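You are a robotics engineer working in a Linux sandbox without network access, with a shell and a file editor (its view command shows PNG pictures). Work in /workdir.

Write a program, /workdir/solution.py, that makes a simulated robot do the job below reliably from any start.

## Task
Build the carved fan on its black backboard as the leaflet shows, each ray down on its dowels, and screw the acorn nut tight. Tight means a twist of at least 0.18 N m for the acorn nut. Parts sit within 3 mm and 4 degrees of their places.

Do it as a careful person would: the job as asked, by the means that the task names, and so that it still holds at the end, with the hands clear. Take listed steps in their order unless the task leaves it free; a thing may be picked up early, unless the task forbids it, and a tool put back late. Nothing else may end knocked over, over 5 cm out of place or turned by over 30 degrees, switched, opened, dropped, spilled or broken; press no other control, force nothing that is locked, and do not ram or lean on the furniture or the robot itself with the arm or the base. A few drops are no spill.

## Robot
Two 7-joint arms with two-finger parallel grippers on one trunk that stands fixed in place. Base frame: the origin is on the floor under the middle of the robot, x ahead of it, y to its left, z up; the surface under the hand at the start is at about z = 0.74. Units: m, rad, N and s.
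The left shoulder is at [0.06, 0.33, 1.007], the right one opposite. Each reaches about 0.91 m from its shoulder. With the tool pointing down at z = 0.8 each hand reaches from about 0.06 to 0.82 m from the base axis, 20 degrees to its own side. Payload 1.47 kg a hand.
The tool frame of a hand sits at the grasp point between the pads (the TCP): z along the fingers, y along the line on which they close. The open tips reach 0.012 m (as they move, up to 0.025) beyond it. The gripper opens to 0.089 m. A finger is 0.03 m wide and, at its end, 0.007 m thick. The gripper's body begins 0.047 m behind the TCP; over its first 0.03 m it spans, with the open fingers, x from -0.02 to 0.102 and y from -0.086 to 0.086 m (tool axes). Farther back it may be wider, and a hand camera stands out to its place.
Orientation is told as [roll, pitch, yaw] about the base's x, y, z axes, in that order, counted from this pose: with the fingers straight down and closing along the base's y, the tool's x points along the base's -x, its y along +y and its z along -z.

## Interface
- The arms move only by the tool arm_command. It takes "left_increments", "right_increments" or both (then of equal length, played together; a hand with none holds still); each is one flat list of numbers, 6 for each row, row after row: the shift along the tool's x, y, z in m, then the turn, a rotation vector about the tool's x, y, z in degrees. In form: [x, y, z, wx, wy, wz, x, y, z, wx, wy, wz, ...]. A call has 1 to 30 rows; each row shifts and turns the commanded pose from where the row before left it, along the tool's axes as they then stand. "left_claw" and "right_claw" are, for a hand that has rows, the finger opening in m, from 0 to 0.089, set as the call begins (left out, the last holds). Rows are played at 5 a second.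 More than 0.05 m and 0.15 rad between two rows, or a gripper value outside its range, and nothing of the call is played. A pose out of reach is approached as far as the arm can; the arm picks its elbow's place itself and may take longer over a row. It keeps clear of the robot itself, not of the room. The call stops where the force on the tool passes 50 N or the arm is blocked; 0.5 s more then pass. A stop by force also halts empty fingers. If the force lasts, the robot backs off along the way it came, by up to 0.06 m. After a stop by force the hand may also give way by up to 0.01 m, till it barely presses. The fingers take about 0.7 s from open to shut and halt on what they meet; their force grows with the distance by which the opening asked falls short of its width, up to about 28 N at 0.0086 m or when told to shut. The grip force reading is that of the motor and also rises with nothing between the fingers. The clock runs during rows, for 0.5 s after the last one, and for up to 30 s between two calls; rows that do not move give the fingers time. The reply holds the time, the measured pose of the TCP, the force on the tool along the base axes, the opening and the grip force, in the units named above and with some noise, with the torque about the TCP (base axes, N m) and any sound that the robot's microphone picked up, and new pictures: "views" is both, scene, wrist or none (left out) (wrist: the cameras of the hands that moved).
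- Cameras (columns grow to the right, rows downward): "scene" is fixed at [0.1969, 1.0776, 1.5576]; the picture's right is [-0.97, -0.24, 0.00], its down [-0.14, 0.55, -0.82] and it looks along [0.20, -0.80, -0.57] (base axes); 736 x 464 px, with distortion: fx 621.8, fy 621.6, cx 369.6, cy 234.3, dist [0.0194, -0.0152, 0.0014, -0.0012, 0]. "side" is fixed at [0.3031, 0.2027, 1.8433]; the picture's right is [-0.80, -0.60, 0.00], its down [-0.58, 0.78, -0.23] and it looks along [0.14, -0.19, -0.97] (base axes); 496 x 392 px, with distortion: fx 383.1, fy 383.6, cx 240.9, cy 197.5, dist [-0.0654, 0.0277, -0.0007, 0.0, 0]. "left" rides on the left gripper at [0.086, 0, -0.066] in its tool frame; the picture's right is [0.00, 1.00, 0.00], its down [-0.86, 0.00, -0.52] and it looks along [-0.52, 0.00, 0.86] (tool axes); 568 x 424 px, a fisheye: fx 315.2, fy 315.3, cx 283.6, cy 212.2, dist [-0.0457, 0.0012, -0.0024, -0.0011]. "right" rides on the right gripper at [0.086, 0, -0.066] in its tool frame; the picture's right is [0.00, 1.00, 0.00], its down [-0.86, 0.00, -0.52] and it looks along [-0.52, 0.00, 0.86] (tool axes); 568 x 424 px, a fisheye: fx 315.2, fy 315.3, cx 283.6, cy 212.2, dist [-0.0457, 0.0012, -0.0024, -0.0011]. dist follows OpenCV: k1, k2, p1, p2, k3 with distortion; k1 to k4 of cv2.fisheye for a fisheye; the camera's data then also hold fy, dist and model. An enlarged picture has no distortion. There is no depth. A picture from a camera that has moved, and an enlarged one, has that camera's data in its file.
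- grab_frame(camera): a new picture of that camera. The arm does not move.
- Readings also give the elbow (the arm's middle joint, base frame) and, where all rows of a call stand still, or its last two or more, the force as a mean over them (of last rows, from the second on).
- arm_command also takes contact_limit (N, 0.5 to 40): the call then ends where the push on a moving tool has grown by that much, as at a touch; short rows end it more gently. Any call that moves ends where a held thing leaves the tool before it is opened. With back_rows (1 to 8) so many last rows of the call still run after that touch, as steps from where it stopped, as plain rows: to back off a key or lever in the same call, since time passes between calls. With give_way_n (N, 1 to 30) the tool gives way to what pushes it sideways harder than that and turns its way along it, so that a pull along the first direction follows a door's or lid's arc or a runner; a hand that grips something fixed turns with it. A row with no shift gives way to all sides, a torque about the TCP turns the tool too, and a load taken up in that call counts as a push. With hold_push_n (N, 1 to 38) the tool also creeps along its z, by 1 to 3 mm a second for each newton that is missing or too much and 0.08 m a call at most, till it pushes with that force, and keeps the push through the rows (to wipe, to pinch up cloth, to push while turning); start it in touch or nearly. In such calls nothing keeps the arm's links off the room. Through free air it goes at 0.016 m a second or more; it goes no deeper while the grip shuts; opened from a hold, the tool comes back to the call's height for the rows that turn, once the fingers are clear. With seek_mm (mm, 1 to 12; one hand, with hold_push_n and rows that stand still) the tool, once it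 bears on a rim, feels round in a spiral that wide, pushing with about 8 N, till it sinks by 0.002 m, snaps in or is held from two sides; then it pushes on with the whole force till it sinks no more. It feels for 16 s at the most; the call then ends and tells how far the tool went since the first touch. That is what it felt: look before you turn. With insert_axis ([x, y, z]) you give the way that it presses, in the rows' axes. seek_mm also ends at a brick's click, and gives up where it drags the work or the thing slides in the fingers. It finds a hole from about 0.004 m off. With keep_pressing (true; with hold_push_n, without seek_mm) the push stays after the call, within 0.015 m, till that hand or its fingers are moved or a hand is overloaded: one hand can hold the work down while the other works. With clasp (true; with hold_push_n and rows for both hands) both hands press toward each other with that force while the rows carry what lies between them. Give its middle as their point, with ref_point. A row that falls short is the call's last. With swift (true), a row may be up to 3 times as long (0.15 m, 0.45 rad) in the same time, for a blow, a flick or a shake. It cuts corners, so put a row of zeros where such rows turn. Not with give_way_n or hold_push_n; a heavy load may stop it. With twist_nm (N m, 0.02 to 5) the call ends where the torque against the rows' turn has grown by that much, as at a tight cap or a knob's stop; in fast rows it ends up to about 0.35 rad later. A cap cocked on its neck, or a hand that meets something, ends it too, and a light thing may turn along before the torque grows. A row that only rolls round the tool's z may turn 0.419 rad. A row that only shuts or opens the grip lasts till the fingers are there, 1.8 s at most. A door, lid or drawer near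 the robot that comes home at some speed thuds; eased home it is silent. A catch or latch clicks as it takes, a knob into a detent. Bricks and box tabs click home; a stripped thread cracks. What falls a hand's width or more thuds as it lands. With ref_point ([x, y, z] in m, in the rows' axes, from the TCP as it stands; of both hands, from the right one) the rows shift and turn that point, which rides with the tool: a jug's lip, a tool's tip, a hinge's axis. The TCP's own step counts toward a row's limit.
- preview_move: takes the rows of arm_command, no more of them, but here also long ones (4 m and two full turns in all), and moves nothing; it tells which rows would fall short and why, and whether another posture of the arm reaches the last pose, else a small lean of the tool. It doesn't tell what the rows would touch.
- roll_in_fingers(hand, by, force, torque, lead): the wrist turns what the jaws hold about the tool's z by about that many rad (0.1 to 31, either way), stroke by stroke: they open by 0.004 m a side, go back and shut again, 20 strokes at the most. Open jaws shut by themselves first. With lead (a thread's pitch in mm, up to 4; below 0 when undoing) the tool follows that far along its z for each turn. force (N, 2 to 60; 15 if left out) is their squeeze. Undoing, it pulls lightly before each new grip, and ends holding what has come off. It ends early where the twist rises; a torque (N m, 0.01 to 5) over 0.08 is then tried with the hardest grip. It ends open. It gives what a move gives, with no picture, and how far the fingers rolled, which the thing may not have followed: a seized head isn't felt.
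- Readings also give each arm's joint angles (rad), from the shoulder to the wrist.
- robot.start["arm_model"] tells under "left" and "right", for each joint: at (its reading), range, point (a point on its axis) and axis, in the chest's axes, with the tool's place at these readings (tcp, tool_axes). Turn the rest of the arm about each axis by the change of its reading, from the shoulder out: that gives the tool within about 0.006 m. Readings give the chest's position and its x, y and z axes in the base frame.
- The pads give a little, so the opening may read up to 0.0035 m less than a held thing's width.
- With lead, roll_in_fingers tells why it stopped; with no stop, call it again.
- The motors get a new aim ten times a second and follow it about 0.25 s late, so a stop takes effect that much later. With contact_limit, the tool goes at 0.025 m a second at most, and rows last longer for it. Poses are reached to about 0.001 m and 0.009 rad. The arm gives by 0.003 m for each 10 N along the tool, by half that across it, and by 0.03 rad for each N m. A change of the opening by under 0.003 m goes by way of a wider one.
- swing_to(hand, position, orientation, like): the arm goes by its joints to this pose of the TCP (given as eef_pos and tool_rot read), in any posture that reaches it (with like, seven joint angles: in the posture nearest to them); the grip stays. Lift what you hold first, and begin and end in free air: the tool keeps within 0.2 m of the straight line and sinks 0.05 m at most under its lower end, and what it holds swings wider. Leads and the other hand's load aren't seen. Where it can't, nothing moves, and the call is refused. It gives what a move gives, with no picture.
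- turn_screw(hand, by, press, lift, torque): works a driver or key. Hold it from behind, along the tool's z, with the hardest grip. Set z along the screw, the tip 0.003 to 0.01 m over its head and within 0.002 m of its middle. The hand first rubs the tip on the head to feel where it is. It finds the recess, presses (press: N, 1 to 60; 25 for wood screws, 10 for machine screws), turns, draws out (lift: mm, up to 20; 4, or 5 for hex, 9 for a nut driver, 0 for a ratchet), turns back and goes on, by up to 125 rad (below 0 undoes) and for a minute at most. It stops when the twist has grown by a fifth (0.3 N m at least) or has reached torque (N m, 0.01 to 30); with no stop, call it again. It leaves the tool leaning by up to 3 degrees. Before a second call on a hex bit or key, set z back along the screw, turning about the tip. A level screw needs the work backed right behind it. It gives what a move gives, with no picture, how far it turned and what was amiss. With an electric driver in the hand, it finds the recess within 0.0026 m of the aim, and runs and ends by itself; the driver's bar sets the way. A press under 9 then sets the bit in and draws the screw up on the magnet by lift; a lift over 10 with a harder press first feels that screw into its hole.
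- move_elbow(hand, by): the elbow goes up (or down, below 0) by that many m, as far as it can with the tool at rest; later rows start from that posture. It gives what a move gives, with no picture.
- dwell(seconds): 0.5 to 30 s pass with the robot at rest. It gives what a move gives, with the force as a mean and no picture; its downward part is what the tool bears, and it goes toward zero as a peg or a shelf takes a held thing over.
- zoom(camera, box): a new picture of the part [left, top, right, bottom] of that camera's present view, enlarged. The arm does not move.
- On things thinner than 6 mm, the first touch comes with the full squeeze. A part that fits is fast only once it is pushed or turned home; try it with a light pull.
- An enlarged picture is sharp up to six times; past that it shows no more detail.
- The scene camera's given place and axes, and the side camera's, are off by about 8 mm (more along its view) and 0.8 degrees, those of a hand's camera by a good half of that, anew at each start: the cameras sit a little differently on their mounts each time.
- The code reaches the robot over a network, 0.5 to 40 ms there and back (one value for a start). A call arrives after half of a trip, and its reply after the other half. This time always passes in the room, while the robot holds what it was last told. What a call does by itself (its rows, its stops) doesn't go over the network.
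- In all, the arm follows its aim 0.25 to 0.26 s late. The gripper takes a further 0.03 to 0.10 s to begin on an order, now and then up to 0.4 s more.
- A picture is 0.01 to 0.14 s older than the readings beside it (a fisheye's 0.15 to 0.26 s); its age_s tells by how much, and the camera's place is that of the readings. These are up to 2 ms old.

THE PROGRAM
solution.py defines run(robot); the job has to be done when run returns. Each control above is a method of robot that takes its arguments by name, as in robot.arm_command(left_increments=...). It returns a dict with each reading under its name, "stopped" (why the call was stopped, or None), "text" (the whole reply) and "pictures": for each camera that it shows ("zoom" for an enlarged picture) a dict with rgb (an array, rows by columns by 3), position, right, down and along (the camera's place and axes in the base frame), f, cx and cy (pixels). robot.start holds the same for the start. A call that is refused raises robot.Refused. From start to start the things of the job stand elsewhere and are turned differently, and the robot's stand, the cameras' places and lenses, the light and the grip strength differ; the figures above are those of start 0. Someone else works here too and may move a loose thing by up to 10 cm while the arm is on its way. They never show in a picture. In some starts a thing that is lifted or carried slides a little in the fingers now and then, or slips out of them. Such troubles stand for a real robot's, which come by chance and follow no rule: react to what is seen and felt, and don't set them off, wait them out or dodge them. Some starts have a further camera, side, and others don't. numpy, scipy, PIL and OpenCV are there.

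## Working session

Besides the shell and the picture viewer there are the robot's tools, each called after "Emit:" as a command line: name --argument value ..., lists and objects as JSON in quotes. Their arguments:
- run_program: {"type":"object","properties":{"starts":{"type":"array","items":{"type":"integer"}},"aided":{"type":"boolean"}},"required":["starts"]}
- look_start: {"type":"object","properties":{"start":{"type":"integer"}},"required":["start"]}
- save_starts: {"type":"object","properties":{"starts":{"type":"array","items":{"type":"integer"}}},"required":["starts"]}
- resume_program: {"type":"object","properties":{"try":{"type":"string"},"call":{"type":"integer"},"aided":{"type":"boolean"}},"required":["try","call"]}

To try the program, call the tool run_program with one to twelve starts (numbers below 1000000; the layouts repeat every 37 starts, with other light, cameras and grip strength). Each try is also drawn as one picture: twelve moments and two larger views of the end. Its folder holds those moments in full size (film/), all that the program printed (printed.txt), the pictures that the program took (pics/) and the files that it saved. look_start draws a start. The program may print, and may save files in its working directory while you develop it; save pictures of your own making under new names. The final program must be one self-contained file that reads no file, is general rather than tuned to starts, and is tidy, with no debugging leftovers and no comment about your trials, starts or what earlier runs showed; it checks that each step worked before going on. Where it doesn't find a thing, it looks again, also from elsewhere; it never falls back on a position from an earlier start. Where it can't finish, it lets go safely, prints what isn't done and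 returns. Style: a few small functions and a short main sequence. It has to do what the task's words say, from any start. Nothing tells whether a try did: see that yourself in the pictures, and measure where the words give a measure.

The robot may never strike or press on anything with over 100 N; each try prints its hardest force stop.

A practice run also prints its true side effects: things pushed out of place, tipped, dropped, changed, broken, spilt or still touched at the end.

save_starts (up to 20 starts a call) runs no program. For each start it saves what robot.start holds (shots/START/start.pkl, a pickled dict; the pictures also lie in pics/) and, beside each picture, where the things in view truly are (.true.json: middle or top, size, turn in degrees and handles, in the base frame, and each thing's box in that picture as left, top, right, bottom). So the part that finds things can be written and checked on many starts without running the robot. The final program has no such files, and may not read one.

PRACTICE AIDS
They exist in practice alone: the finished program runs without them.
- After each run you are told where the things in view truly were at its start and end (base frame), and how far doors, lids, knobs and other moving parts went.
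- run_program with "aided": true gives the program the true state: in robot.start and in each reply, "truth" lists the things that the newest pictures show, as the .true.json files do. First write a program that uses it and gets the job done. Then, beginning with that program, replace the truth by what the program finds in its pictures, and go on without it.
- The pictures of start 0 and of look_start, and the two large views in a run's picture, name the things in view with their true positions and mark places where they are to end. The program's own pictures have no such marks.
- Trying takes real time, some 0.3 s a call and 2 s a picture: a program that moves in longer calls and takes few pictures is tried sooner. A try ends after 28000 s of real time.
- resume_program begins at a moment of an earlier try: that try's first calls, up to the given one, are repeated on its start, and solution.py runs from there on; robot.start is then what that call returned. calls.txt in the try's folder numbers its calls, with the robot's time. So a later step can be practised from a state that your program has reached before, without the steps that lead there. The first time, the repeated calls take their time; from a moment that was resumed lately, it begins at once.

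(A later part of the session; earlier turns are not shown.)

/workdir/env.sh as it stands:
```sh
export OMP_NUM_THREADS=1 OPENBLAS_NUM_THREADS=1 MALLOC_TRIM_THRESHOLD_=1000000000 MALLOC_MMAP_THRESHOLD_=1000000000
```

View /workdir/v/a.png

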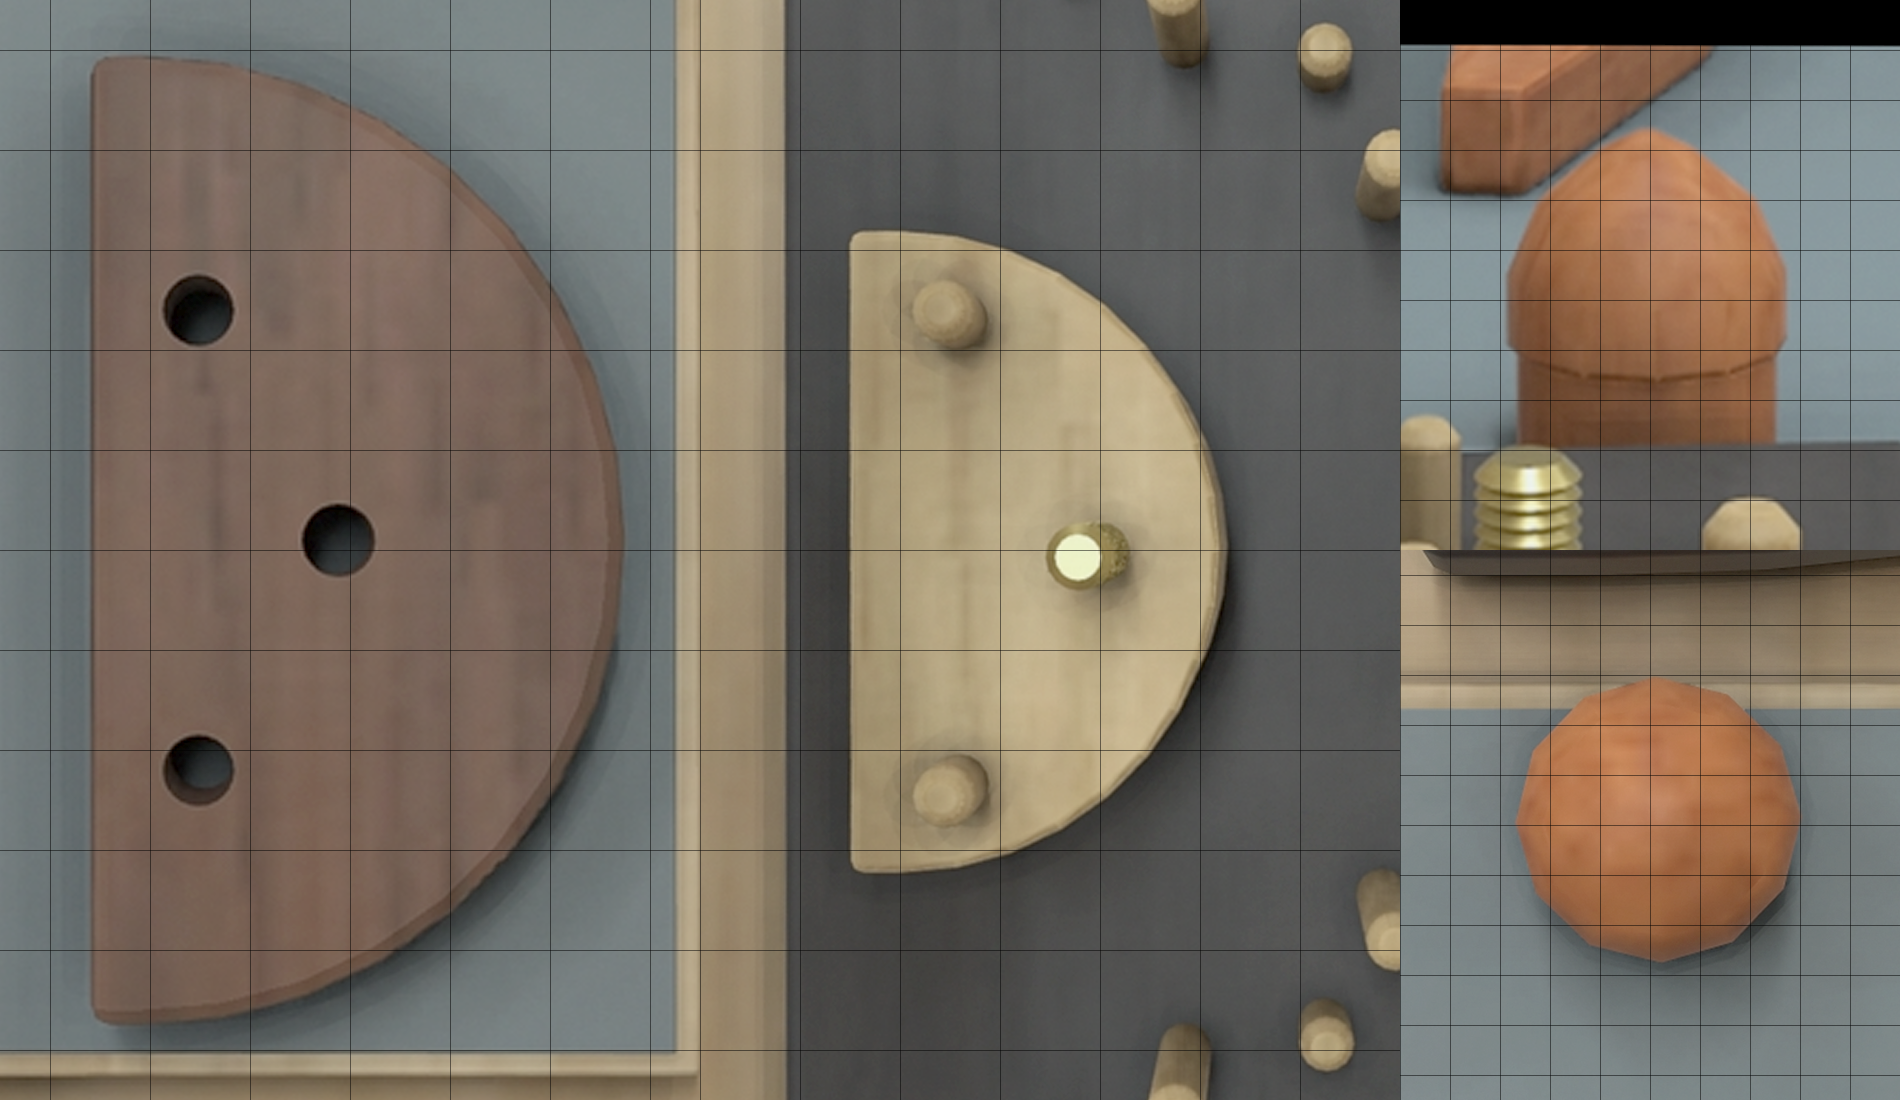

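```bash
cd /workdir; df -h . | tail -1
mkdir -p src; cat > src/a_geometry.py <<'E'
"""Build the carved fan: thirteen rays on their dowels, the hub, then the acorn nut.

The hand cameras find everything by fitting the outlines of the known shapes to their pictures.
Poses are 4 x 4 matrices in metres. The frames of the board, the rays and the hub have their
origin at the fan's pivot, z up from the face that they meet on and x along the (middle) ray.
"""
import itertools
from dataclasses import dataclass, field

import cv2
import numpy as np
from scipy.spatial.transform import Rotation

MM = 0.001
DEG = np.pi / 180
TABLE = 0.74


class Trouble(Exception):
    """A step that could not be done."""


# ---------------------------------------------------------------- geometry

def shift(x=0.0, y=0.0, z=0.0):
    pose = np.eye(4)
    pose[:3, 3] = x, y, z
    return pose


def turn(x=0.0, y=0.0, z=0.0):
    pose = np.eye(4)
    pose[:3, :3] = cv2.Rodrigues(np.array([x, y, z], float))[0]
    return pose


def inverse(pose):
    return np.linalg.inv(pose)


def apply(pose, points):
    return np.asarray(points) @ pose[:3, :3].T + pose[:3, 3]


def rotation_vector(pose):
    return Rotation.from_matrix(pose[:3, :3]).as_rotvec()


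def heading(vector):
    return np.arctan2(vector[1], vector[0])


def norm(vectors):
    return np.linalg.norm(vectors, axis=-1)


def lifted(pose, height):
    return shift(z=height) @ pose


def nudged(pose, change, centre):
    """The pose, shifted and turned along its own axes about one of its points."""
    return pose @ shift(*(centre + change[:3])) @ turn(*change[3:6]) @ shift(*-centre)


def ring(radius, z, x=0.0, y=0.0, corners=24):
    angle = np.arange(corners) * 2 * np.pi / corners
    return np.c_[x + radius * np.cos(angle), y + radius * np.sin(angle), np.full(corners, z)]


def slab(outline, bottom, top, bevel):
    """The corners of a convex plate with bevelled edges; outline(inset) gives its plan."""
    layers = [(bevel, bottom), (0, bottom + bevel), (0, top - bevel), (bevel, top)]
    return np.vstack([np.insert(outline(inset), 2, z, axis=1) for inset, z in layers])


def half_round(length, half_width, back):
    def outline(inset):
        angle = np.linspace(-90, 90, 49) * DEG
        arc = np.c_[(length - inset) * np.cos(angle), (half_width - inset) * np.sin(angle)]
        return np.vstack([arc, [[inset - back, half_width - inset], [inset - back, inset - half_width]]])
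    return outline


def petal(end, half_width, slope):
    def outline(inset):
        angle = np.linspace(-90, 90, 17) * DEG
        half, root = half_width - inset, 36 + inset
        arc = np.c_[end - half_width + half * np.cos(angle), half * np.sin(angle)]
        side = np.array([[half_width / slope, half], [root, root * slope - inset]])
        return np.vstack([arc, side, side[::-1] * [1, -1]])
    return outline


def peg(x, y, top, length):
    return np.vstack([ring(1.8, top, x, y), ring(2.9, top - 1.3, x, y), ring(2.9, top - length, x, y)])


# ---------------------------------------------------------------- the kit (sizes in mm)

@dataclass(eq=False)
class Kind:
    name: str
    wood: str
    solid: np.ndarray            # corners of its convex body
    holes: np.ndarray            # middles of the holes' upper rims
    grip: np.ndarray             # where the fingers take it
    width: float                 # between the fingers there
    level: float = 0.0           # of its underside above the board, once in place

    def __post_init__(self):
        self.solid, self.grip = self.solid * MM, np.array(self.grip) * MM
        self.holes = np.reshape(self.holes, (-1, 3)) * MM
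        self.width, self.level = self.width * MM, self.level * MM
        self.centre = (self.solid.min(0) + self.solid.max(0)) / 2
        self.height = self.solid[:, 2].max()


def lower_ray(name, end, grip):
    body = slab(petal(end, 14, 0.1228), 0, 14, 1.2)
    return Kind(name, "walnut", body, [[70, 0, 13.6], [end - 22, 0, 13]], [grip, 0, 0], 28)


def upper_ray(name, wood, end, grip):
    body = slab(petal(end, 17, 0.1484), 0, 14, 1.2)
    return Kind(name, wood, body, [[64, 0, 13.6], [end / 2 + 26, 0, 13]], [grip, 0, 0], 34, 14)


SHORTEST, SHORT = lower_ray("shortest walnut ray", 150, 122), lower_ray("short walnut ray", 164, 125)
LONG, LONGEST = lower_ray("long walnut ray", 178, 130), lower_ray("longest walnut ray", 192, 130)
SHORT_LIME, LONG_LIME = upper_ray("short lime ray", "lime", 136, 115), upper_ray("long lime ray", "lime", 164, 123)
CHERRY = upper_ray("middle cherry ray", "cherry", 150, 121)
HUB = Kind("hub", "walnut", slab(half_round(48.7, 48.7, 5), 0, 13, 1.2),
           [[6, -23, 13], [6, 23, 13], [20, 0, 13]], [21.85, 0, 0], 53.7, 28)
NUT_PROFILE = [(12.8, 0), (13.8, 11), (13.8, 17.5), (12.3, 22), (8.4, 27.3), (1.5, 32.5)]
NUT = Kind("acorn nut", "cherry", np.vstack([ring(*level) for level in NUT_PROFILE]), [], [0, 0, 0], 27.6, 41)
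PLATES = [SHORTEST, SHORT, LONG, LONGEST, SHORT_LIME, CHERRY, LONG_LIME, HUB]
HOLE_RADIUS = 3.4 * MM
STUD, STUD_TOP = 20 * MM, 49.3 * MM
BOARD_THICKNESS = 18 * MM
BOARD_PLATE = slab(half_round(203, 158, 20), -18, 0, 1.5) * MM
BOARD_CENTRE = np.array([80, 0, 0]) * MM
BOSS = slab(half_round(32, 32, 5), 0, 28, 0.8) * MM


@dataclass(eq=False)
class Slot:
    kind: Kind
    angle: float = 0.0
    filled: bool = False

    def __post_init__(self):
        self.pose = turn(z=self.angle * DEG) @ shift(STUD * (self.kind is NUT), 0, self.kind.level)

    def pegs(self):
        """The dowels that stand in this place, as convex bodies in the board's frame."""
        tops = (10.2, 10.2, 21.3) if self.kind is HUB else (10.2, 12.7)
        return [apply(self.pose, peg(*hole[:2] / MM, top, 7) * MM) for hole, top in zip(self.kind.holes, tops)]


def leaflet():
    """The places to fill, step by step."""
    def mirrored(*pairs):
        return [Slot(kind, side * angle) for kind, angle in pairs for side in (1, -1)]
    return [mirrored((SHORTEST, 78), (SHORT, 52)),
            mirrored((LONG, 26)) + [Slot(LONGEST)],
            mirrored((SHORT_LIME, 65), (CHERRY, 39), (LONG_LIME, 13)),
            [Slot(HUB)],
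            [Slot(NUT)]]


E
cat > src/b_vision.py <<'E'
# ---------------------------------------------------------------- pictures

def tip_depth(opening):
    """How far the fingertips reach beyond the tool point."""
    return np.interp(opening, [0.03, 0.045, 0.055, 0.07, 0.089], [0.025, 0.024, 0.022, 0.0187, 0.0125])


def finger_bodies(opening):
    """Convex bodies round the fingers and their links, in the tool's frame."""
    half, tip = opening / 2, tip_depth(opening)
    pad = itertools.product((-0.0155, 0.0155), (half - 0.0003, half + 0.009), (tip + 0.0005, tip - 0.04))
    link = [*itertools.product((-0.016, 0.016), (half + 0.002, half + 0.013), [tip - 0.012]),
            *itertools.product((-0.021, 0.021), (half + 0.002, half + 0.026), [tip - 0.036]),
            *itertools.product((-0.021, 0.021), (0.012, half + 0.042), [-0.047])]
    return [np.array(body) * [1, side, 1] for body in (list(pad), link) for side in (1, -1)]


class View:
    """A picture of a hand camera, free of distortion."""

    def __init__(self, picture, arm):
        self.arm, self.opening = arm, arm.opening
        self.rgb, self.f = picture["rgb"], picture["f"]
        self.centre = np.array([picture["cx"], picture["cy"] - 0.4])
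        self.stated = camera_pose(picture)
        self.tool = self.stated @ inverse(arm.stated_mount)
        self.blind = np.zeros(self.rgb.shape[:2], np.uint8)
        if "dist" in picture:
            self.straighten(picture)
        self.rgb = self.rgb.astype(np.float32)
        for body in finger_bodies(self.opening):
            self.paint(self.blind, apply(inverse(arm.mount), body), 1)
        self.blind[:2], self.blind[-2:], self.blind[:, :2], self.blind[:, -2:] = 1, 1, 1, 1

    def straighten(self, picture):
        lens = np.array([[self.f, 0, picture["cx"]], [0, picture["fy"], picture["cy"]], [0, 0, 1]])
        size = int(2.9 * self.f), int(1.8 * self.f)
        self.centre = np.array(size) / 2
        maps = cv2.fisheye.initUndistortRectifyMap(lens, np.array(picture["dist"]), np.eye(3), self.matrix(),
                                                   size, cv2.CV_32FC1)
        self.blind = cv2.remap(self.blind, *maps, cv2.INTER_NEAREST, borderValue=1)
        self.blind[np.hypot(maps[0] - picture["cx"], maps[1] - picture["cy"]) > 0.95 * self.f] = 1
        self.rgb = cv2.remap(self.rgb, *maps, cv2.INTER_CUBIC)

    @property
    def pose(self):
        return self.tool @ self.arm.mount

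    def matrix(self):
        return np.array([[self.f, 0, self.centre[0]], [0, self.f, self.centre[1]], [0, 0, 1]])

    def pixels(self, seen):
        """Pixels of points that are given in the camera's frame."""
        return seen[..., :2] / np.maximum(seen[..., 2:], 0.01) * self.f + self.centre

    def paint(self, canvas, seen, value):
        hull = cv2.convexHull(np.round(self.pixels(seen)).astype(np.int32))
        cv2.fillConvexPoly(canvas, hull, float(value))

    def plan(self, corner, size, pixel, z):
        """The picture laid onto a level plane: its colours, and where they can be trusted."""
        grid = np.array([[pixel, 0, corner[0]], [0, pixel, corner[1]], [0, 0, z], [0, 0, 1]])
        warp = self.matrix() @ inverse(self.pose)[:3] @ grid
        rgb = cv2.warpPerspective(self.rgb, warp, size, flags=cv2.WARP_INVERSE_MAP | cv2.INTER_LINEAR)
        blind = cv2.warpPerspective(self.blind, warp, size, flags=cv2.WARP_INVERSE_MAP | cv2.INTER_NEAREST,
                                    borderValue=1)
        columns, rows = np.meshgrid(np.arange(size[0]), np.arange(size[1]))
        ahead = warp[2, 0] * columns + warp[2, 1] * rows + warp[2, 2] > 0.02
        return rgb, (blind == 0) & ahead


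def camera_pose(picture):
    pose = shift(*picture["position"])
    pose[:3, :3] = Rotation.from_matrix(np.c_[picture["right"], picture["down"], picture["along"]]).as_matrix()
    return pose


def sample(image, pixels, outside=0):
    """The image's values at a table of pixels."""
    pixels = np.atleast_3d(pixels).astype(np.float32)
    mode = cv2.INTER_LINEAR if image.ndim == 3 else cv2.INTER_NEAREST
    return cv2.remap(image, pixels[..., 0], pixels[..., 1], mode, borderValue=outside)


# ---------------------------------------------------------------- fitting outlines to pictures

@dataclass
class Edge:
    """A closed outline of a model: that of a convex body, or the rim of a hole."""
    corners: np.ndarray
    contrast: int = 0            # 1: lighter inside, -1: darker inside, 0: either
    weight: float = 1.0
    spacing: float = 2 * MM      # of the places where it is sought
    span: float = 1.0            # how far from its place it may be sought
    hole: bool = False
    cover: float = 0.0           # it is hidden by bodies that stand higher than this


@dataclass
class Fit:
    change: np.ndarray
    outline: float               # share of the visible outlines that the pictures bear out
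    holes: float                 # the same for the holes' rims
    count: int                   # places where an edge was found
    pose: np.ndarray = None

    @property
    def good(self):
        return self.outline > 0.5 and self.holes > 0.5 and self.count > 25


def part_edges(kind, pose=np.eye(4), weight=1.0):
    top = apply(pose, kind.solid)[:, 2].max()
    rims = [Edge(apply(pose, ring(HOLE_RADIUS, z, x, y)), -1, weight, 0.9 * MM, 4 * MM, True, top)
            for x, y, z in kind.holes]
    spacing = (1 if kind is NUT else 2) * MM
    return [Edge(apply(pose, kind.solid), 0, weight, spacing, cover=top)] + rims


def board_edges(slots):
    """The board's outline, the dowels that are still bare and the parts that are on it."""
    edges = [Edge(BOARD_PLATE, -1, 0.5, 5 * MM), Edge(BOSS, 1, 0.6, span=3 * MM, cover=BOSS[:, 2].max())]
    for slot in slots:
        if slot.filled:
            edges += [edge for edge in part_edges(slot.kind, slot.pose, 0.4) if slot.kind is not NUT]
        else:
            on_boss = slot.kind is HUB
            edges += [Edge(body, 1 - on_boss, 1 - 0.6 * on_boss, 1.2 * MM, 3 * MM, cover=body[:, 2].max())
                      for body in slot.pegs()]
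    return edges


def outline_points(edge, view, to_camera):
    """Model points along an edge's silhouette, and the silhouette's outward normals in the picture."""
    seen = apply(to_camera, edge.corners)
    pixels = view.pixels(seen)
    hull = cv2.convexHull(pixels.astype(np.float32), returnPoints=False).ravel()
    hull = np.r_[hull, hull[0]]
    sides = np.diff(pixels[hull], axis=0)
    lengths = norm(sides) + 1e-9
    ends = np.r_[0, np.cumsum(lengths)]
    step = max(1.5, edge.spacing * view.f / norm(seen.mean(0)), ends[-1] / 400)
    along = np.arange(step / 2, ends[-1], step)
    side = np.searchsorted(ends, along) - 1
    share = (along - ends[side]) / lengths[side]
    near, far = seen[hull[side], 2], seen[hull[side + 1], 2]
    share = (share * near / (share * near + (1 - share) * far))[:, None]
    points = edge.corners[hull[side]] * (1 - share) + edge.corners[hull[side + 1]] * share
    return points, np.c_[sides[side, 1], -sides[side, 0]] / lengths[side, None]


def visible_points(edges, view, to_camera, span, hidden_by):
    """One row for each place where an edge should show: point, normal, contrast, weight, hole."""
    heights = np.where(view.blind, np.float32(9), np.float32(-9))
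    for edge in sorted((edge for edge in edges if not edge.hole), key=lambda edge: edge.cover):
        view.paint(heights, apply(to_camera, edge.corners), edge.cover)
    for body in hidden_by:
        view.paint(heights, apply(inverse(view.pose), body), 9)
    heights = cv2.dilate(np.where(view.blind, np.float32(9), heights), np.ones((5, 5)))
    rows = []
    for edge in edges:
        if edge.span >= span:
            points, normals = outline_points(edge, view, to_camera)
            marks = np.tile([edge.contrast, edge.weight, edge.hole, edge.cover], (len(points), 1))
            rows.append(np.c_[points, normals, marks])
    rows = np.vstack(rows)
    seen = apply(to_camera, rows[:, :3])
    shown = sample(heights, view.pixels(seen)[None], 9)[0] <= rows[:, 8] + MM
    return rows[shown & (seen[:, 2] > 0.03), :8]


def nearest_edges(view, pixels, normals, contrast, spans):
    """How far along each normal the best edge lies (in pixels), and whether there is one."""
    reach = np.ceil(spans.max()) + 2
    offsets = np.arange(-reach, reach + 0.1, 0.5)
    lines = pixels[:, None] + offsets[:, None] * normals[:, None]
    aside = normals[:, None, ::-1] * [0.7, -0.7]
    colours = (sample(view.rgb, lines + aside) + sample(view.rgb, lines - aside)) / 2
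    slope, offsets = colours[:, 2:] - colours[:, :-2], offsets[1:-1]
    strength = norm(slope) / np.sqrt(3)
    strength[contrast[:, None] * slope.sum(2) > 0] = 0
    strength[sample(view.blind, lines[:, 1:-1], 1) > 0] = 0
    relative = strength / np.sqrt(colours[:, 1:-1].mean(2) + 10)
    peak = (strength >= np.roll(strength, 1, 1)) & (strength >= np.roll(strength, -1, 1))
    distance = abs(offsets) / spans[:, None]
    merit = np.sqrt(relative) * np.exp(-0.7 * distance ** 2) * peak * (distance <= 1) * (relative > 0.3)
    best, each = merit.argmax(1), np.arange(len(pixels))
    crest = np.clip(strength - 0.6 * strength[each, best, None], 0, None)
    crest *= abs(offsets - offsets[best, None]) < 1.6
    return crest @ offsets / (crest.sum(1) + 1e-9), merit[each, best] > 0


def match_edges(edges, view, to_camera, span, hidden_by):
    """The visible model points, each with its edge in the picture and the size of a pixel there."""
    rows = visible_points(edges, view, to_camera, span, hidden_by)
    if len(rows) == 0:
        return rows, np.zeros((0, 2)), np.zeros(0), np.zeros(0, bool)
    seen = apply(to_camera, rows[:, :3])
    pixels, pixel = view.pixels(seen), seen[:, 2] / view.f
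    offsets, found = nearest_edges(view, pixels, rows[:, 3:5], rows[:, 5], np.maximum(span / pixel, 1.6))
    return rows, pixels + offsets[:, None] * rows[:, 3:5], pixel, found


def fit_edges(edges, views, to_camera, spread, spans, hidden_by=()):
    """The change that lays a model best on the pictures' edges.

    to_camera(change, view) places the model, spread is the likely size of each entry of the
    change and spans (mm) are the ever smaller distances over which edges are sought.
    """
    change, spread = np.zeros(len(spread)), np.asarray(spread, float)
    for span in np.array(spans) * MM:
        matches = [match_edges(edges, view, to_camera(change, view), span, hidden_by) for view in views]
        rows, _, pixel, found = (np.concatenate(column) for column in zip(*matches))

        def misses(trial):
            return np.concatenate([((view.pixels(apply(to_camera(trial, view), row[:, :3])) - goal)
                                    * row[:, 3:5]).sum(1) * size
                                   for view, (row, goal, size, _) in zip(views, matches)])

        noise = np.maximum(span / 4, 0.4 * pixel)
        slopes = np.array([misses(change + 1e-5 * axis) for axis in np.eye(len(change))])
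        slopes = (slopes - misses(change)).T / 1e-5 * spread
        for _ in range(4):
            miss = misses(change)
            weights = found * rows[:, 6] / (noise ** 2 + miss ** 2) / 6
            normal = slopes.T @ (slopes * weights[:, None]) + np.eye(len(change))
            change = change - spread * np.linalg.solve(normal, slopes.T @ (weights * miss) + change / spread)
    hit, hole = found & (abs(misses(change)) < np.maximum(0.5 * MM, pixel)), rows[:, 7] > 0
    shares = [hit[chosen].mean() if chosen.sum() > 8 else default for chosen, default in ((~hole, 0), (hole, 1))]
    return Fit(change, *shares, int(hit.sum()))


def fit_pose(edges, views, pose, centre, spread, spans, hidden_by=()):
    """A model's pose in the room, refined from a guess; spread holds three mm and three degrees."""
    def to_camera(change, view):
        return inverse(view.pose) @ nudged(pose, change, centre)
    fit = fit_edges(edges, views, to_camera, np.multiply(spread, [MM] * 3 + [DEG] * 3), spans, hidden_by)
    fit.pose = nudged(pose, fit.change, centre)
    return fit


def find_board(views):
    """The rough pose of the dark half-round that shows best in any of the pictures."""
    pixel, half, best = 4 * MM, 36, (0.0, None)
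    rim = half_round(0.203, 0.158, 0.02)
    for view in views:
        corner = view.pose[:2, 3] - 0.6
        rgb, seen = view.plan(corner, (300, 300), pixel, TABLE + BOARD_THICKNESS)
        if not seen.any():
            continue
        light = np.log(rgb.mean(2) + 10)
        dark = np.clip((np.percentile(light[seen], 80) - light - 0.65) / 0.3, -1, 1) * seen
        for angle in np.arange(0, 360, 5) * DEG:
            pose = turn(z=angle) @ shift(*-BOARD_CENTRE)
            pattern = np.zeros((2 * half + 21, 2 * half + 21), np.float32)
            for inset, value in ((-0.014, -1), (-0.002, 0), (0.002, 1), (0.012, 0.15)):
                corners = apply(pose, np.insert(rim(inset), 2, 0, axis=1))[:, :2] / pixel + half + 10
                cv2.fillConvexPoly(pattern, np.round(corners).astype(np.int32), value)
            score = cv2.filter2D(dark.astype(np.float32), -1, pattern / abs(pattern).sum(),
                                 borderType=cv2.BORDER_CONSTANT)
            _, peak, _, place = cv2.minMaxLoc(score)
            if peak > best[0]:
                best = peak, shift(*(corner + np.array(place) * pixel), TABLE + BOARD_THICKNESS) @ pose
    return best


E
cat > src/c_arm.py <<'E'
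# ---------------------------------------------------------------- the arms

FINGERS_DOWN = turn(y=np.pi)
WRIST_REACH = 0.636              # from the shoulder to the wrist, with the elbow still a little bent
CARRY_HEIGHT = TABLE + 0.11
OPEN = 0.089


class Arm:
    """One arm with its gripper and camera. It keeps track of the pose that it was last told."""

    def __init__(self, robot, side):
        self.robot, self.side, self.reading = robot, side, robot.start
        self.outward = 1 if side == "left" else -1
        chest = np.eye(4)
        chest[:3, :3], chest[:3, 3] = np.transpose(robot.start["chest axes"]), robot.start["chest position"]
        self.shoulder = apply(chest, robot.start["arm_model"][side]["point"][1])
        self.aim = self.pose
        self.lens = robot.start["pictures"][side]
        self.mount = self.stated_mount = inverse(self.pose) @ camera_pose(self.lens)

    @property
    def pose(self):
        pose = shift(*self.reading[f"{self.side}_eef_pos"])
        pose[:3, :3] = Rotation.from_euler("xyz", self.reading[f"{self.side}_tool_rot"]).as_matrix()
        return pose @ FINGERS_DOWN

    @property
    def opening(self):
        return self.reading[f"{self.side}_width"]

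    def posed(self, point, lean, swivel):
        """A tool pose. It leans (outward, leftward) and swivels as seen from the shoulder;
        at a swivel of pi the camera is on the far side, at 0 the last joint meets its stop."""
        bearing = turn(z=heading(point - self.shoulder))
        return shift(*point) @ bearing @ turn(lean[1], -lean[0], 0) @ turn(z=swivel) @ FINGERS_DOWN

    def stance(self, pose):
        """The lean and the swivel of a tool pose."""
        local = turn(z=-heading(pose[:3, 3] - self.shoulder)) @ pose
        lean = local[:2, 2] / np.sinc(np.arccos(np.clip(-local[2, 2], -1, 1)) / np.pi)
        upright = turn(-lean[1], lean[0], 0) @ local
        return lean, heading(-upright[:2, 0]) % (2 * np.pi)

    def stretch(self, pose):
        """The distance from the shoulder to the wrist at a tool pose."""
        flange = pose[:3, 3] - 0.247 * pose[:3, 2] - self.shoulder
        along = flange @ pose[:3, 2]
        return np.hypot(along, np.sqrt(max(flange @ flange - along ** 2, 0)) - 0.076)

    def strain(self, pose):
        """A cost that grows toward the limits of the arm and is infinite beyond them."""
        stretch = self.stretch(pose)
        if stretch > WRIST_REACH or norm(pose[:2, 3] - self.shoulder[:2]) < 0.22:
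            return np.inf
        twist = abs(self.stance(pose)[1] - np.pi) / DEG
        if twist > 140:
            return np.inf
        return max(stretch - 0.615, 0) * 40 + max(twist - 100, 0) / 40

    def play(self, path, opening=None, **options):
        """Run through tool poses, one a row. Tells why the call stopped, if it did."""
        for first in range(0, len(path), 30):
            poses = [self.aim] + path[first:first + 30]
            steps = [inverse(a) @ b for a, b in zip(poses, poses[1:])]
            rows = np.concatenate([np.r_[step[:3, 3], rotation_vector(step) / DEG] for step in steps])
            options[f"{self.side}_increments"] = rows.tolist()
            if opening is not None:
                options[f"{self.side}_claw"] = float(opening)
            self.reading = self.robot.arm_command(**options)
            self.aim = poses[-1]
            if self.reading["stopped"]:
                self.resume(poses)
                return self.reading["stopped"]
        return None

    def resume(self, poses):
        """After a stop the commanded pose lies on the rows' line, as far as the tool got."""
        here = self.pose
        line = [between(a, b, share) for a, b in zip(poses, poses[1:]) for share in np.linspace(0, 1, 11)]
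        nearest = min(line, key=lambda pose: gap(pose, here))
        self.aim = nearest if gap(nearest, here) < 3 * MM else here

    def glide(self, goal, step=0.02, ease=True, **options):
        """Go straight to a pose, by so many metres a row."""
        rows = max(norm(goal[:3, 3] - self.aim[:3, 3]) / step, norm(rotation_vector(inverse(self.aim) @ goal)) / 0.1)
        return self.play([between(self.aim, goal, share) for share in shares(rows, ease)], **options)

    def rise(self, height=CARRY_HEIGHT, **options):
        if self.aim[2, 3] < height - 2 * MM:
            return self.glide(lifted(self.aim, height - self.aim[2, 3]), ease=False, **options)
        return None

    def travel(self, goal, **options):
        """Go through free air, turning the hand the way round that its last joint allows."""
        lean, swivel = self.stance(self.aim)
        joint = np.pi + self.outward * self.reading[f"{self.side}_joint angles"][6]
        swivel += 2 * np.pi * np.round((joint - swivel) / (2 * np.pi))
        first, last = np.r_[self.aim[:3, 3], lean, swivel], np.r_[goal[:3, 3], *self.stance(goal)]

        def at(share):
            state = first + share * (last - first)
            return self.posed(state[:3], state[3:5], state[5])

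        probes = [at(share) for share in np.linspace(0, 1, 21)]
        rows = 20 * max(norm(rotation_vector(inverse(a) @ b)) for a, b in zip(probes, probes[1:])) / 0.14
        rows = max(rows, norm(last[:3] - first[:3]) / 0.045)
        return self.play([at(share) for share in shares(rows, True)], **options)

    def squeeze(self, opening):
        return self.play([self.aim], opening)

    def look(self):
        return View(self.robot.grab_frame(camera=self.side)["pictures"][self.side], self)

    def zoom(self, points):
        """An enlarged picture round some points of the room."""
        seen = apply(inverse(self.pose @ self.mount), points)
        off_axis = np.arctan2(norm(seen[:, :2]), seen[:, 2])
        pixels = seen[:, :2] * (self.lens["f"] * off_axis / (norm(seen[:, :2]) + 1e-9))[:, None]
        limit = np.array(self.lens["rgb"].shape[1::-1]) * [0.36, 0.45]
        low, high = np.clip(pixels.min(0) - 12, -limit, limit - 60), np.clip(pixels.max(0) + 12, 60 - limit, limit)
        box = np.r_[low, high] + [self.lens["cx"], self.lens["cy"]] * 2
        return View(self.robot.zoom(camera=self.side, box=box.round().tolist())["pictures"]["zoom"], self)

    def viewpoint(self, target, distance, swivel=np.pi, slant=0.0):
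        """The easiest tool pose from which the camera sees a point clear of the fingers,
        at about this swivel and this slant from straight above; None if there is none."""
        sight = self.mount[:3, :3] @ [0, -np.sin(12 * DEG), np.cos(12 * DEG)]
        options = []
        for change, outward, aside in itertools.product((0, -30, 30, -60, 60), range(-20, 51, 10), (-15, 0, 15)):
            pose = self.posed(target, np.array([outward, aside]) * DEG, swivel + change * DEG)
            pose = pose @ shift(*-(self.mount[:3, 3] + distance * sight))
            seen_at = np.arccos(-pose[2, :3] @ sight)
            if pose[2, 3] > CARRY_HEIGHT - 0.01:
                cost = abs(seen_at - slant) / DEG / 10 + abs(change) / 30 + np.hypot(outward, aside) / 60
                options.append((cost + self.strain(pose), pose))
        cost, pose = min(options, key=lambda option: option[0], default=(np.inf, None))
        return pose if cost < np.inf else None

    def park(self):
        """Wait on the arm's own side, well above the work."""
        point = self.shoulder + [0.31, 0.13 * self.outward, 0.0]
        if norm(self.aim[:3, 3] - point) > 0.02:
            self.rise()
            self.travel(self.posed(point, (0, 0), np.clip(self.stance(self.aim)[1], 120 * DEG, 240 * DEG)))


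def shares(rows, ease):
    """How much of a way is done after each row; eased, the last rows grow short."""
    rows = max(1, int(np.ceil(rows)))
    return [row / rows for row in range(1, rows)] + [1 - rest / rows for rest in (0.4, 0.1) if ease] + [1.0]


def between(first, last, share):
    pose = first @ turn(*rotation_vector(inverse(first) @ last) * share)
    pose[:3, 3] += (last[:3, 3] - first[:3, 3]) * share
    return pose


def gap(first, last):
    """How far two poses are apart; a turn counts as the way that it makes at 5 cm."""
    return norm(first[:3, 3] - last[:3, 3]) + 0.05 * norm(rotation_vector(inverse(first) @ last))


E
cat > dbg.py <<'E'


# ---- development wrapper
import pickle as _pickle, time as _time, traceback as _tb
class _Rec:
    def __init__(s, robot):
        s._r=robot; s.start=robot.start; s.Refused=robot.Refused; s.calls=[('start',{},s._slim(robot.start))]
    def _slim(s,r):
        d=dict(r)
        if d.get('pictures'):
            d['pictures']={c:dict(p,rgb=cv2.imencode('.png',p['rgb'])[1]) if c not in('scene','side') else {k:v for k,v in p.items() if k!='rgb'} for c,p in d['pictures'].items()}
        return d
    def __getattr__(s,n):
        def f(**k):
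            try: r=getattr(s._r,n)(**k)
            except s.Refused as e:
                print('   REFUSED',n,e); s.calls.append((n,k,{'refused':str(e)})); raise
            s.calls.append((n,k,s._slim(r)))
            if n not in('zoom','grab_frame','arm_command'): print('   #%d'%(len(s.calls)-1),n,k,r['text'][:0],r.get('stopped'),{a:b for a,b in r.items() if not a.startswith(('left','right','chest','text','pictures','truth','stopped'))})
            elif r.get('stopped') and 'by as much as was asked' not in r['stopped']: print('   #%d stop'%(len(s.calls)-1),r['stopped'])
            for a in r:
                if 'sound' in a or 'heard' in a: print('   #%d'%(len(s.calls)-1),a,r[a])
            return r
        return f
_run=run
def run(robot):
    global REC
    REC=_Rec(robot); t0=_time.time(); c0=_time.process_time()
    try: _run(REC)
    except Exception: _tb.print_exc(); print(_tb.format_exc())
    finally:
        _pickle.dump(REC.calls,open('calls.pkl','wb')); print('real %.0f cpu %.0f'%(_time.time()-t0,_time.process_time()-c0))
E
cat > t_board.py <<'E'
import pickle,json,time
exec(''.join(open(f'src/{n}.py').read() for n in('a_geometry','b_vision','c_arm')))
class R: pass
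for s in range(37):
    r=R(); r.start=pickle.load(open(f'shots/{s}/start.pkl','rb'))
    arms=[Arm(r,h) for h in('left','right')]
    b=[t for t in json.load(open(f'shots/{s}/pics/000_scene.true.json'))['things'] if 'backboard' in t['name']][0]
    o=[]
    for a in arms:
        t=time.time(); v=View(a.lens,a); sc,p=find_board([v])
        o.append('%.2f err %3.0f %4.0f  u %3.0f j %3.0f'%(sc,norm(apply(p,[.0915,0,0])[:2]-b['centre'][:2])*1000,heading(p[:,0])/DEG-90-b['yaw'],a.stance(a.pose)[1]/DEG,180+a.outward*r.start[a.side+'_joint angles'][6]/DEG))
    print(s,' | '.join(o),'%.1f'%(time.time()-t),np.round(arms[0].mount[:3,3],4))
im=v.rgb.copy(); im[v.blind>0]=im[v.blind>0]*.6+[100,0,0]; cv2.imwrite('v/a.png',im[:,:,::-1])
E
. env.sh; python3 t_board.py
```

```text
/dev/vda        252G  1.7G   80G   2% /
0 0.85 err   8    0  u  26 j  28 | 0.64 err  16    0  u 343 j 319 1.6 [ 0.0866  0.0004 -0.0658]
1 0.79 err  14    0  u   9 j  46 | 0.67 err   7    0  u 323 j 321 1.3 [ 0.0864  0.0001 -0.0654]
2 0.69 err   2   -2  u  27 j  29 | 0.68 err  13    3  u 337 j 320 1.3 [ 0.0861  0.0003 -0.0655]
3 0.69 err  13    0  u   5 j  31 | 0.54 err  14    0  u 333 j 330 1.6 [ 0.0866 -0.     -0.0655]
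4 0.72 err   1    0  u  16 j  23 | 0.73 err  15    0  u 326 j 318 1.4 [ 0.0861  0.0001 -0.0655]
5 0.79 err   8    0  u  31 j  31 | 0.66 err  10    0  u 343 j 319 1.3 [ 0.0862  0.0004 -0.0654]
6 0.78 err   4    0  u  18 j  44 | 0.63 err   9    0  u 330 j 330 1.3 [ 0.0868  0.0002 -0.0657]
7 0.72 err   9    0  u  22 j  26 | 0.72 err   5    0  u 338 j 319 1.5 [ 0.0865 -0.0003 -0.0656]
8 0.80 err   7    0  u  23 j  27 | 0.72 err  10    0  u 337 j 320 1.3 [ 0.0861 -0.0005 -0.0656]
9 0.72 err   9    0  u  33 j  33 | 0.53 err   2    0  u 344 j 318 1.4 [ 0.0866  0.0003 -0.0653]
10 0.32 err 489   25  u 271 j 272 | 0.60 err   9    0  u 312 j 312 1.4 [ 0.0867  0.0001 -0.0656]
11 0.63 err  13    0  u  23 j  27 | 0.64 err  11    0  u 342 j 318 1.4 [ 0.0862  0.0002 -0.0656]
12 0.71 err  18    0  u  40 j  39 | 0.65 err   4    0  u 344 j 319 1.2 [ 0.0862  0.0002 -0.0657]
13 0.73 err   7    0  u  25 j  27 | 0.57 err  17    0  u 341 j 318 1.3 [ 0.0868  0.0002 -0.0654]
14 0.76 err  12    0  u  19 j  24 | 0.54 err  10    0  u 335 j 322 1.3 [ 0.0866 -0.0003 -0.0653]
15 0.81 err   8    0  u  29 j  30 | 0.70 err  16    0  u 352 j 319 1.3 [ 0.0867 -0.0003 -0.0656]
16 0.78 err   7    0  u  40 j  39 | 0.69 err  11    0  u 349 j 319 1.0 [ 0.0867  0.0004 -0.0654]
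17 0.64 err   4    0  u  22 j  26 | 0.51 err  16    0  u 337 j 320 1.1 [ 0.0862 -0.0002 -0.0657]
18 0.67 err   8    0  u  21 j  25 | 0.70 err  18    0  u 341 j 319 1.3 [ 0.0864 -0.0003 -0.0654]
19 0.78 err  10    0  u  20 j  44 | 0.75 err   2    0  u 323 j 321 1.2 [ 0.0864 -0.0003 -0.0653]
20 0.71 err   8    0  u  35 j  37 | 0.65 err   9    0  u 342 j 319 1.2 [ 0.0861  0.0003 -0.0656]
21 0.79 err   3    0  u   0 j  35 | 0.65 err   6    0  u 333 j 333 1.3 [ 0.0869 -0.0002 -0.0654]
22 0.85 err   8    0  u  39 j  39 | 0.50 err   6    0  u   7 j  19 1.2 [ 0.0862  0.0003 -0.0657]
23 0.73 err   6    0  u  29 j  29 | 0.74 err   7    0  u 349 j 319 1.3 [ 0.0865  0.0001 -0.0658]
24 0.82 err  13    0  u  13 j  35 | 0.69 err  16    0  u 338 j 318 1.2 [ 0.0866  0.0003 -0.0654]
25 0.81 err   6    0  u  23 j  26 | 0.70 err   7    0  u 336 j 320 1.2 [ 0.0868  0.0002 -0.0654]
26 0.74 err  14    0  u  18 j  18 | 0.64 err  16    0  u 334 j 322 1.1 [ 0.0864  0.0002 -0.0654]
27 0.74 err  12    0  u  38 j  40 | 0.65 err   1    0  u 349 j 315 1.2 [ 0.0863 -0.0002 -0.0656]
28 0.73 err   7    0  u  28 j  29 | 0.68 err  10    0  u 348 j 319 1.1 [ 0.0864 -0.0005 -0.0657]
29 0.80 err  14    0  u  17 j  28 | 0.69 err   5    0  u 334 j 321 1.2 [ 0.0862  0.0003 -0.0655]
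30 0.79 err  15    0  u  17 j  23 | 0.68 err   9    0  u 333 j 329 1.2 [ 0.0867 -0.0003 -0.0652]
31 0.83 err   4    0  u  38 j  39 | 0.80 err   8    0  u 345 j 319 1.3 [ 0.0864 -0.0003 -0.0657]
32 0.68 err  23    0  u  13 j  26 | 0.52 err  13    0  u 334 j 322 1.4 [ 0.0864  0.0001 -0.0657]
33 0.79 err   7    0  u  27 j  27 | 0.62 err   6    0  u 343 j 319 1.3 [ 0.0866  0.0002 -0.0658]
34 0.82 err   6    0  u  26 j  28 | 0.60 err  13    0  u 342 j 319 1.1 [ 0.0864 -0.0001 -0.0656]
35 0.85 err   4    0  u  26 j  28 | 0.72 err   6    0  u 334 j 320 1.3 [ 0.0863 -0.0002 -0.0653]
36 0.85 err  10    0  u  30 j  30 | 0.56 err  11    0  u 357 j 340 1.3 [ 0.086  -0.0001 -0.0654][ WARN:0@99.630] global loadsave.cpp:1063 imwrite_ Unsupported depth image for selected encoder is fallbacked to CV_8U.
```

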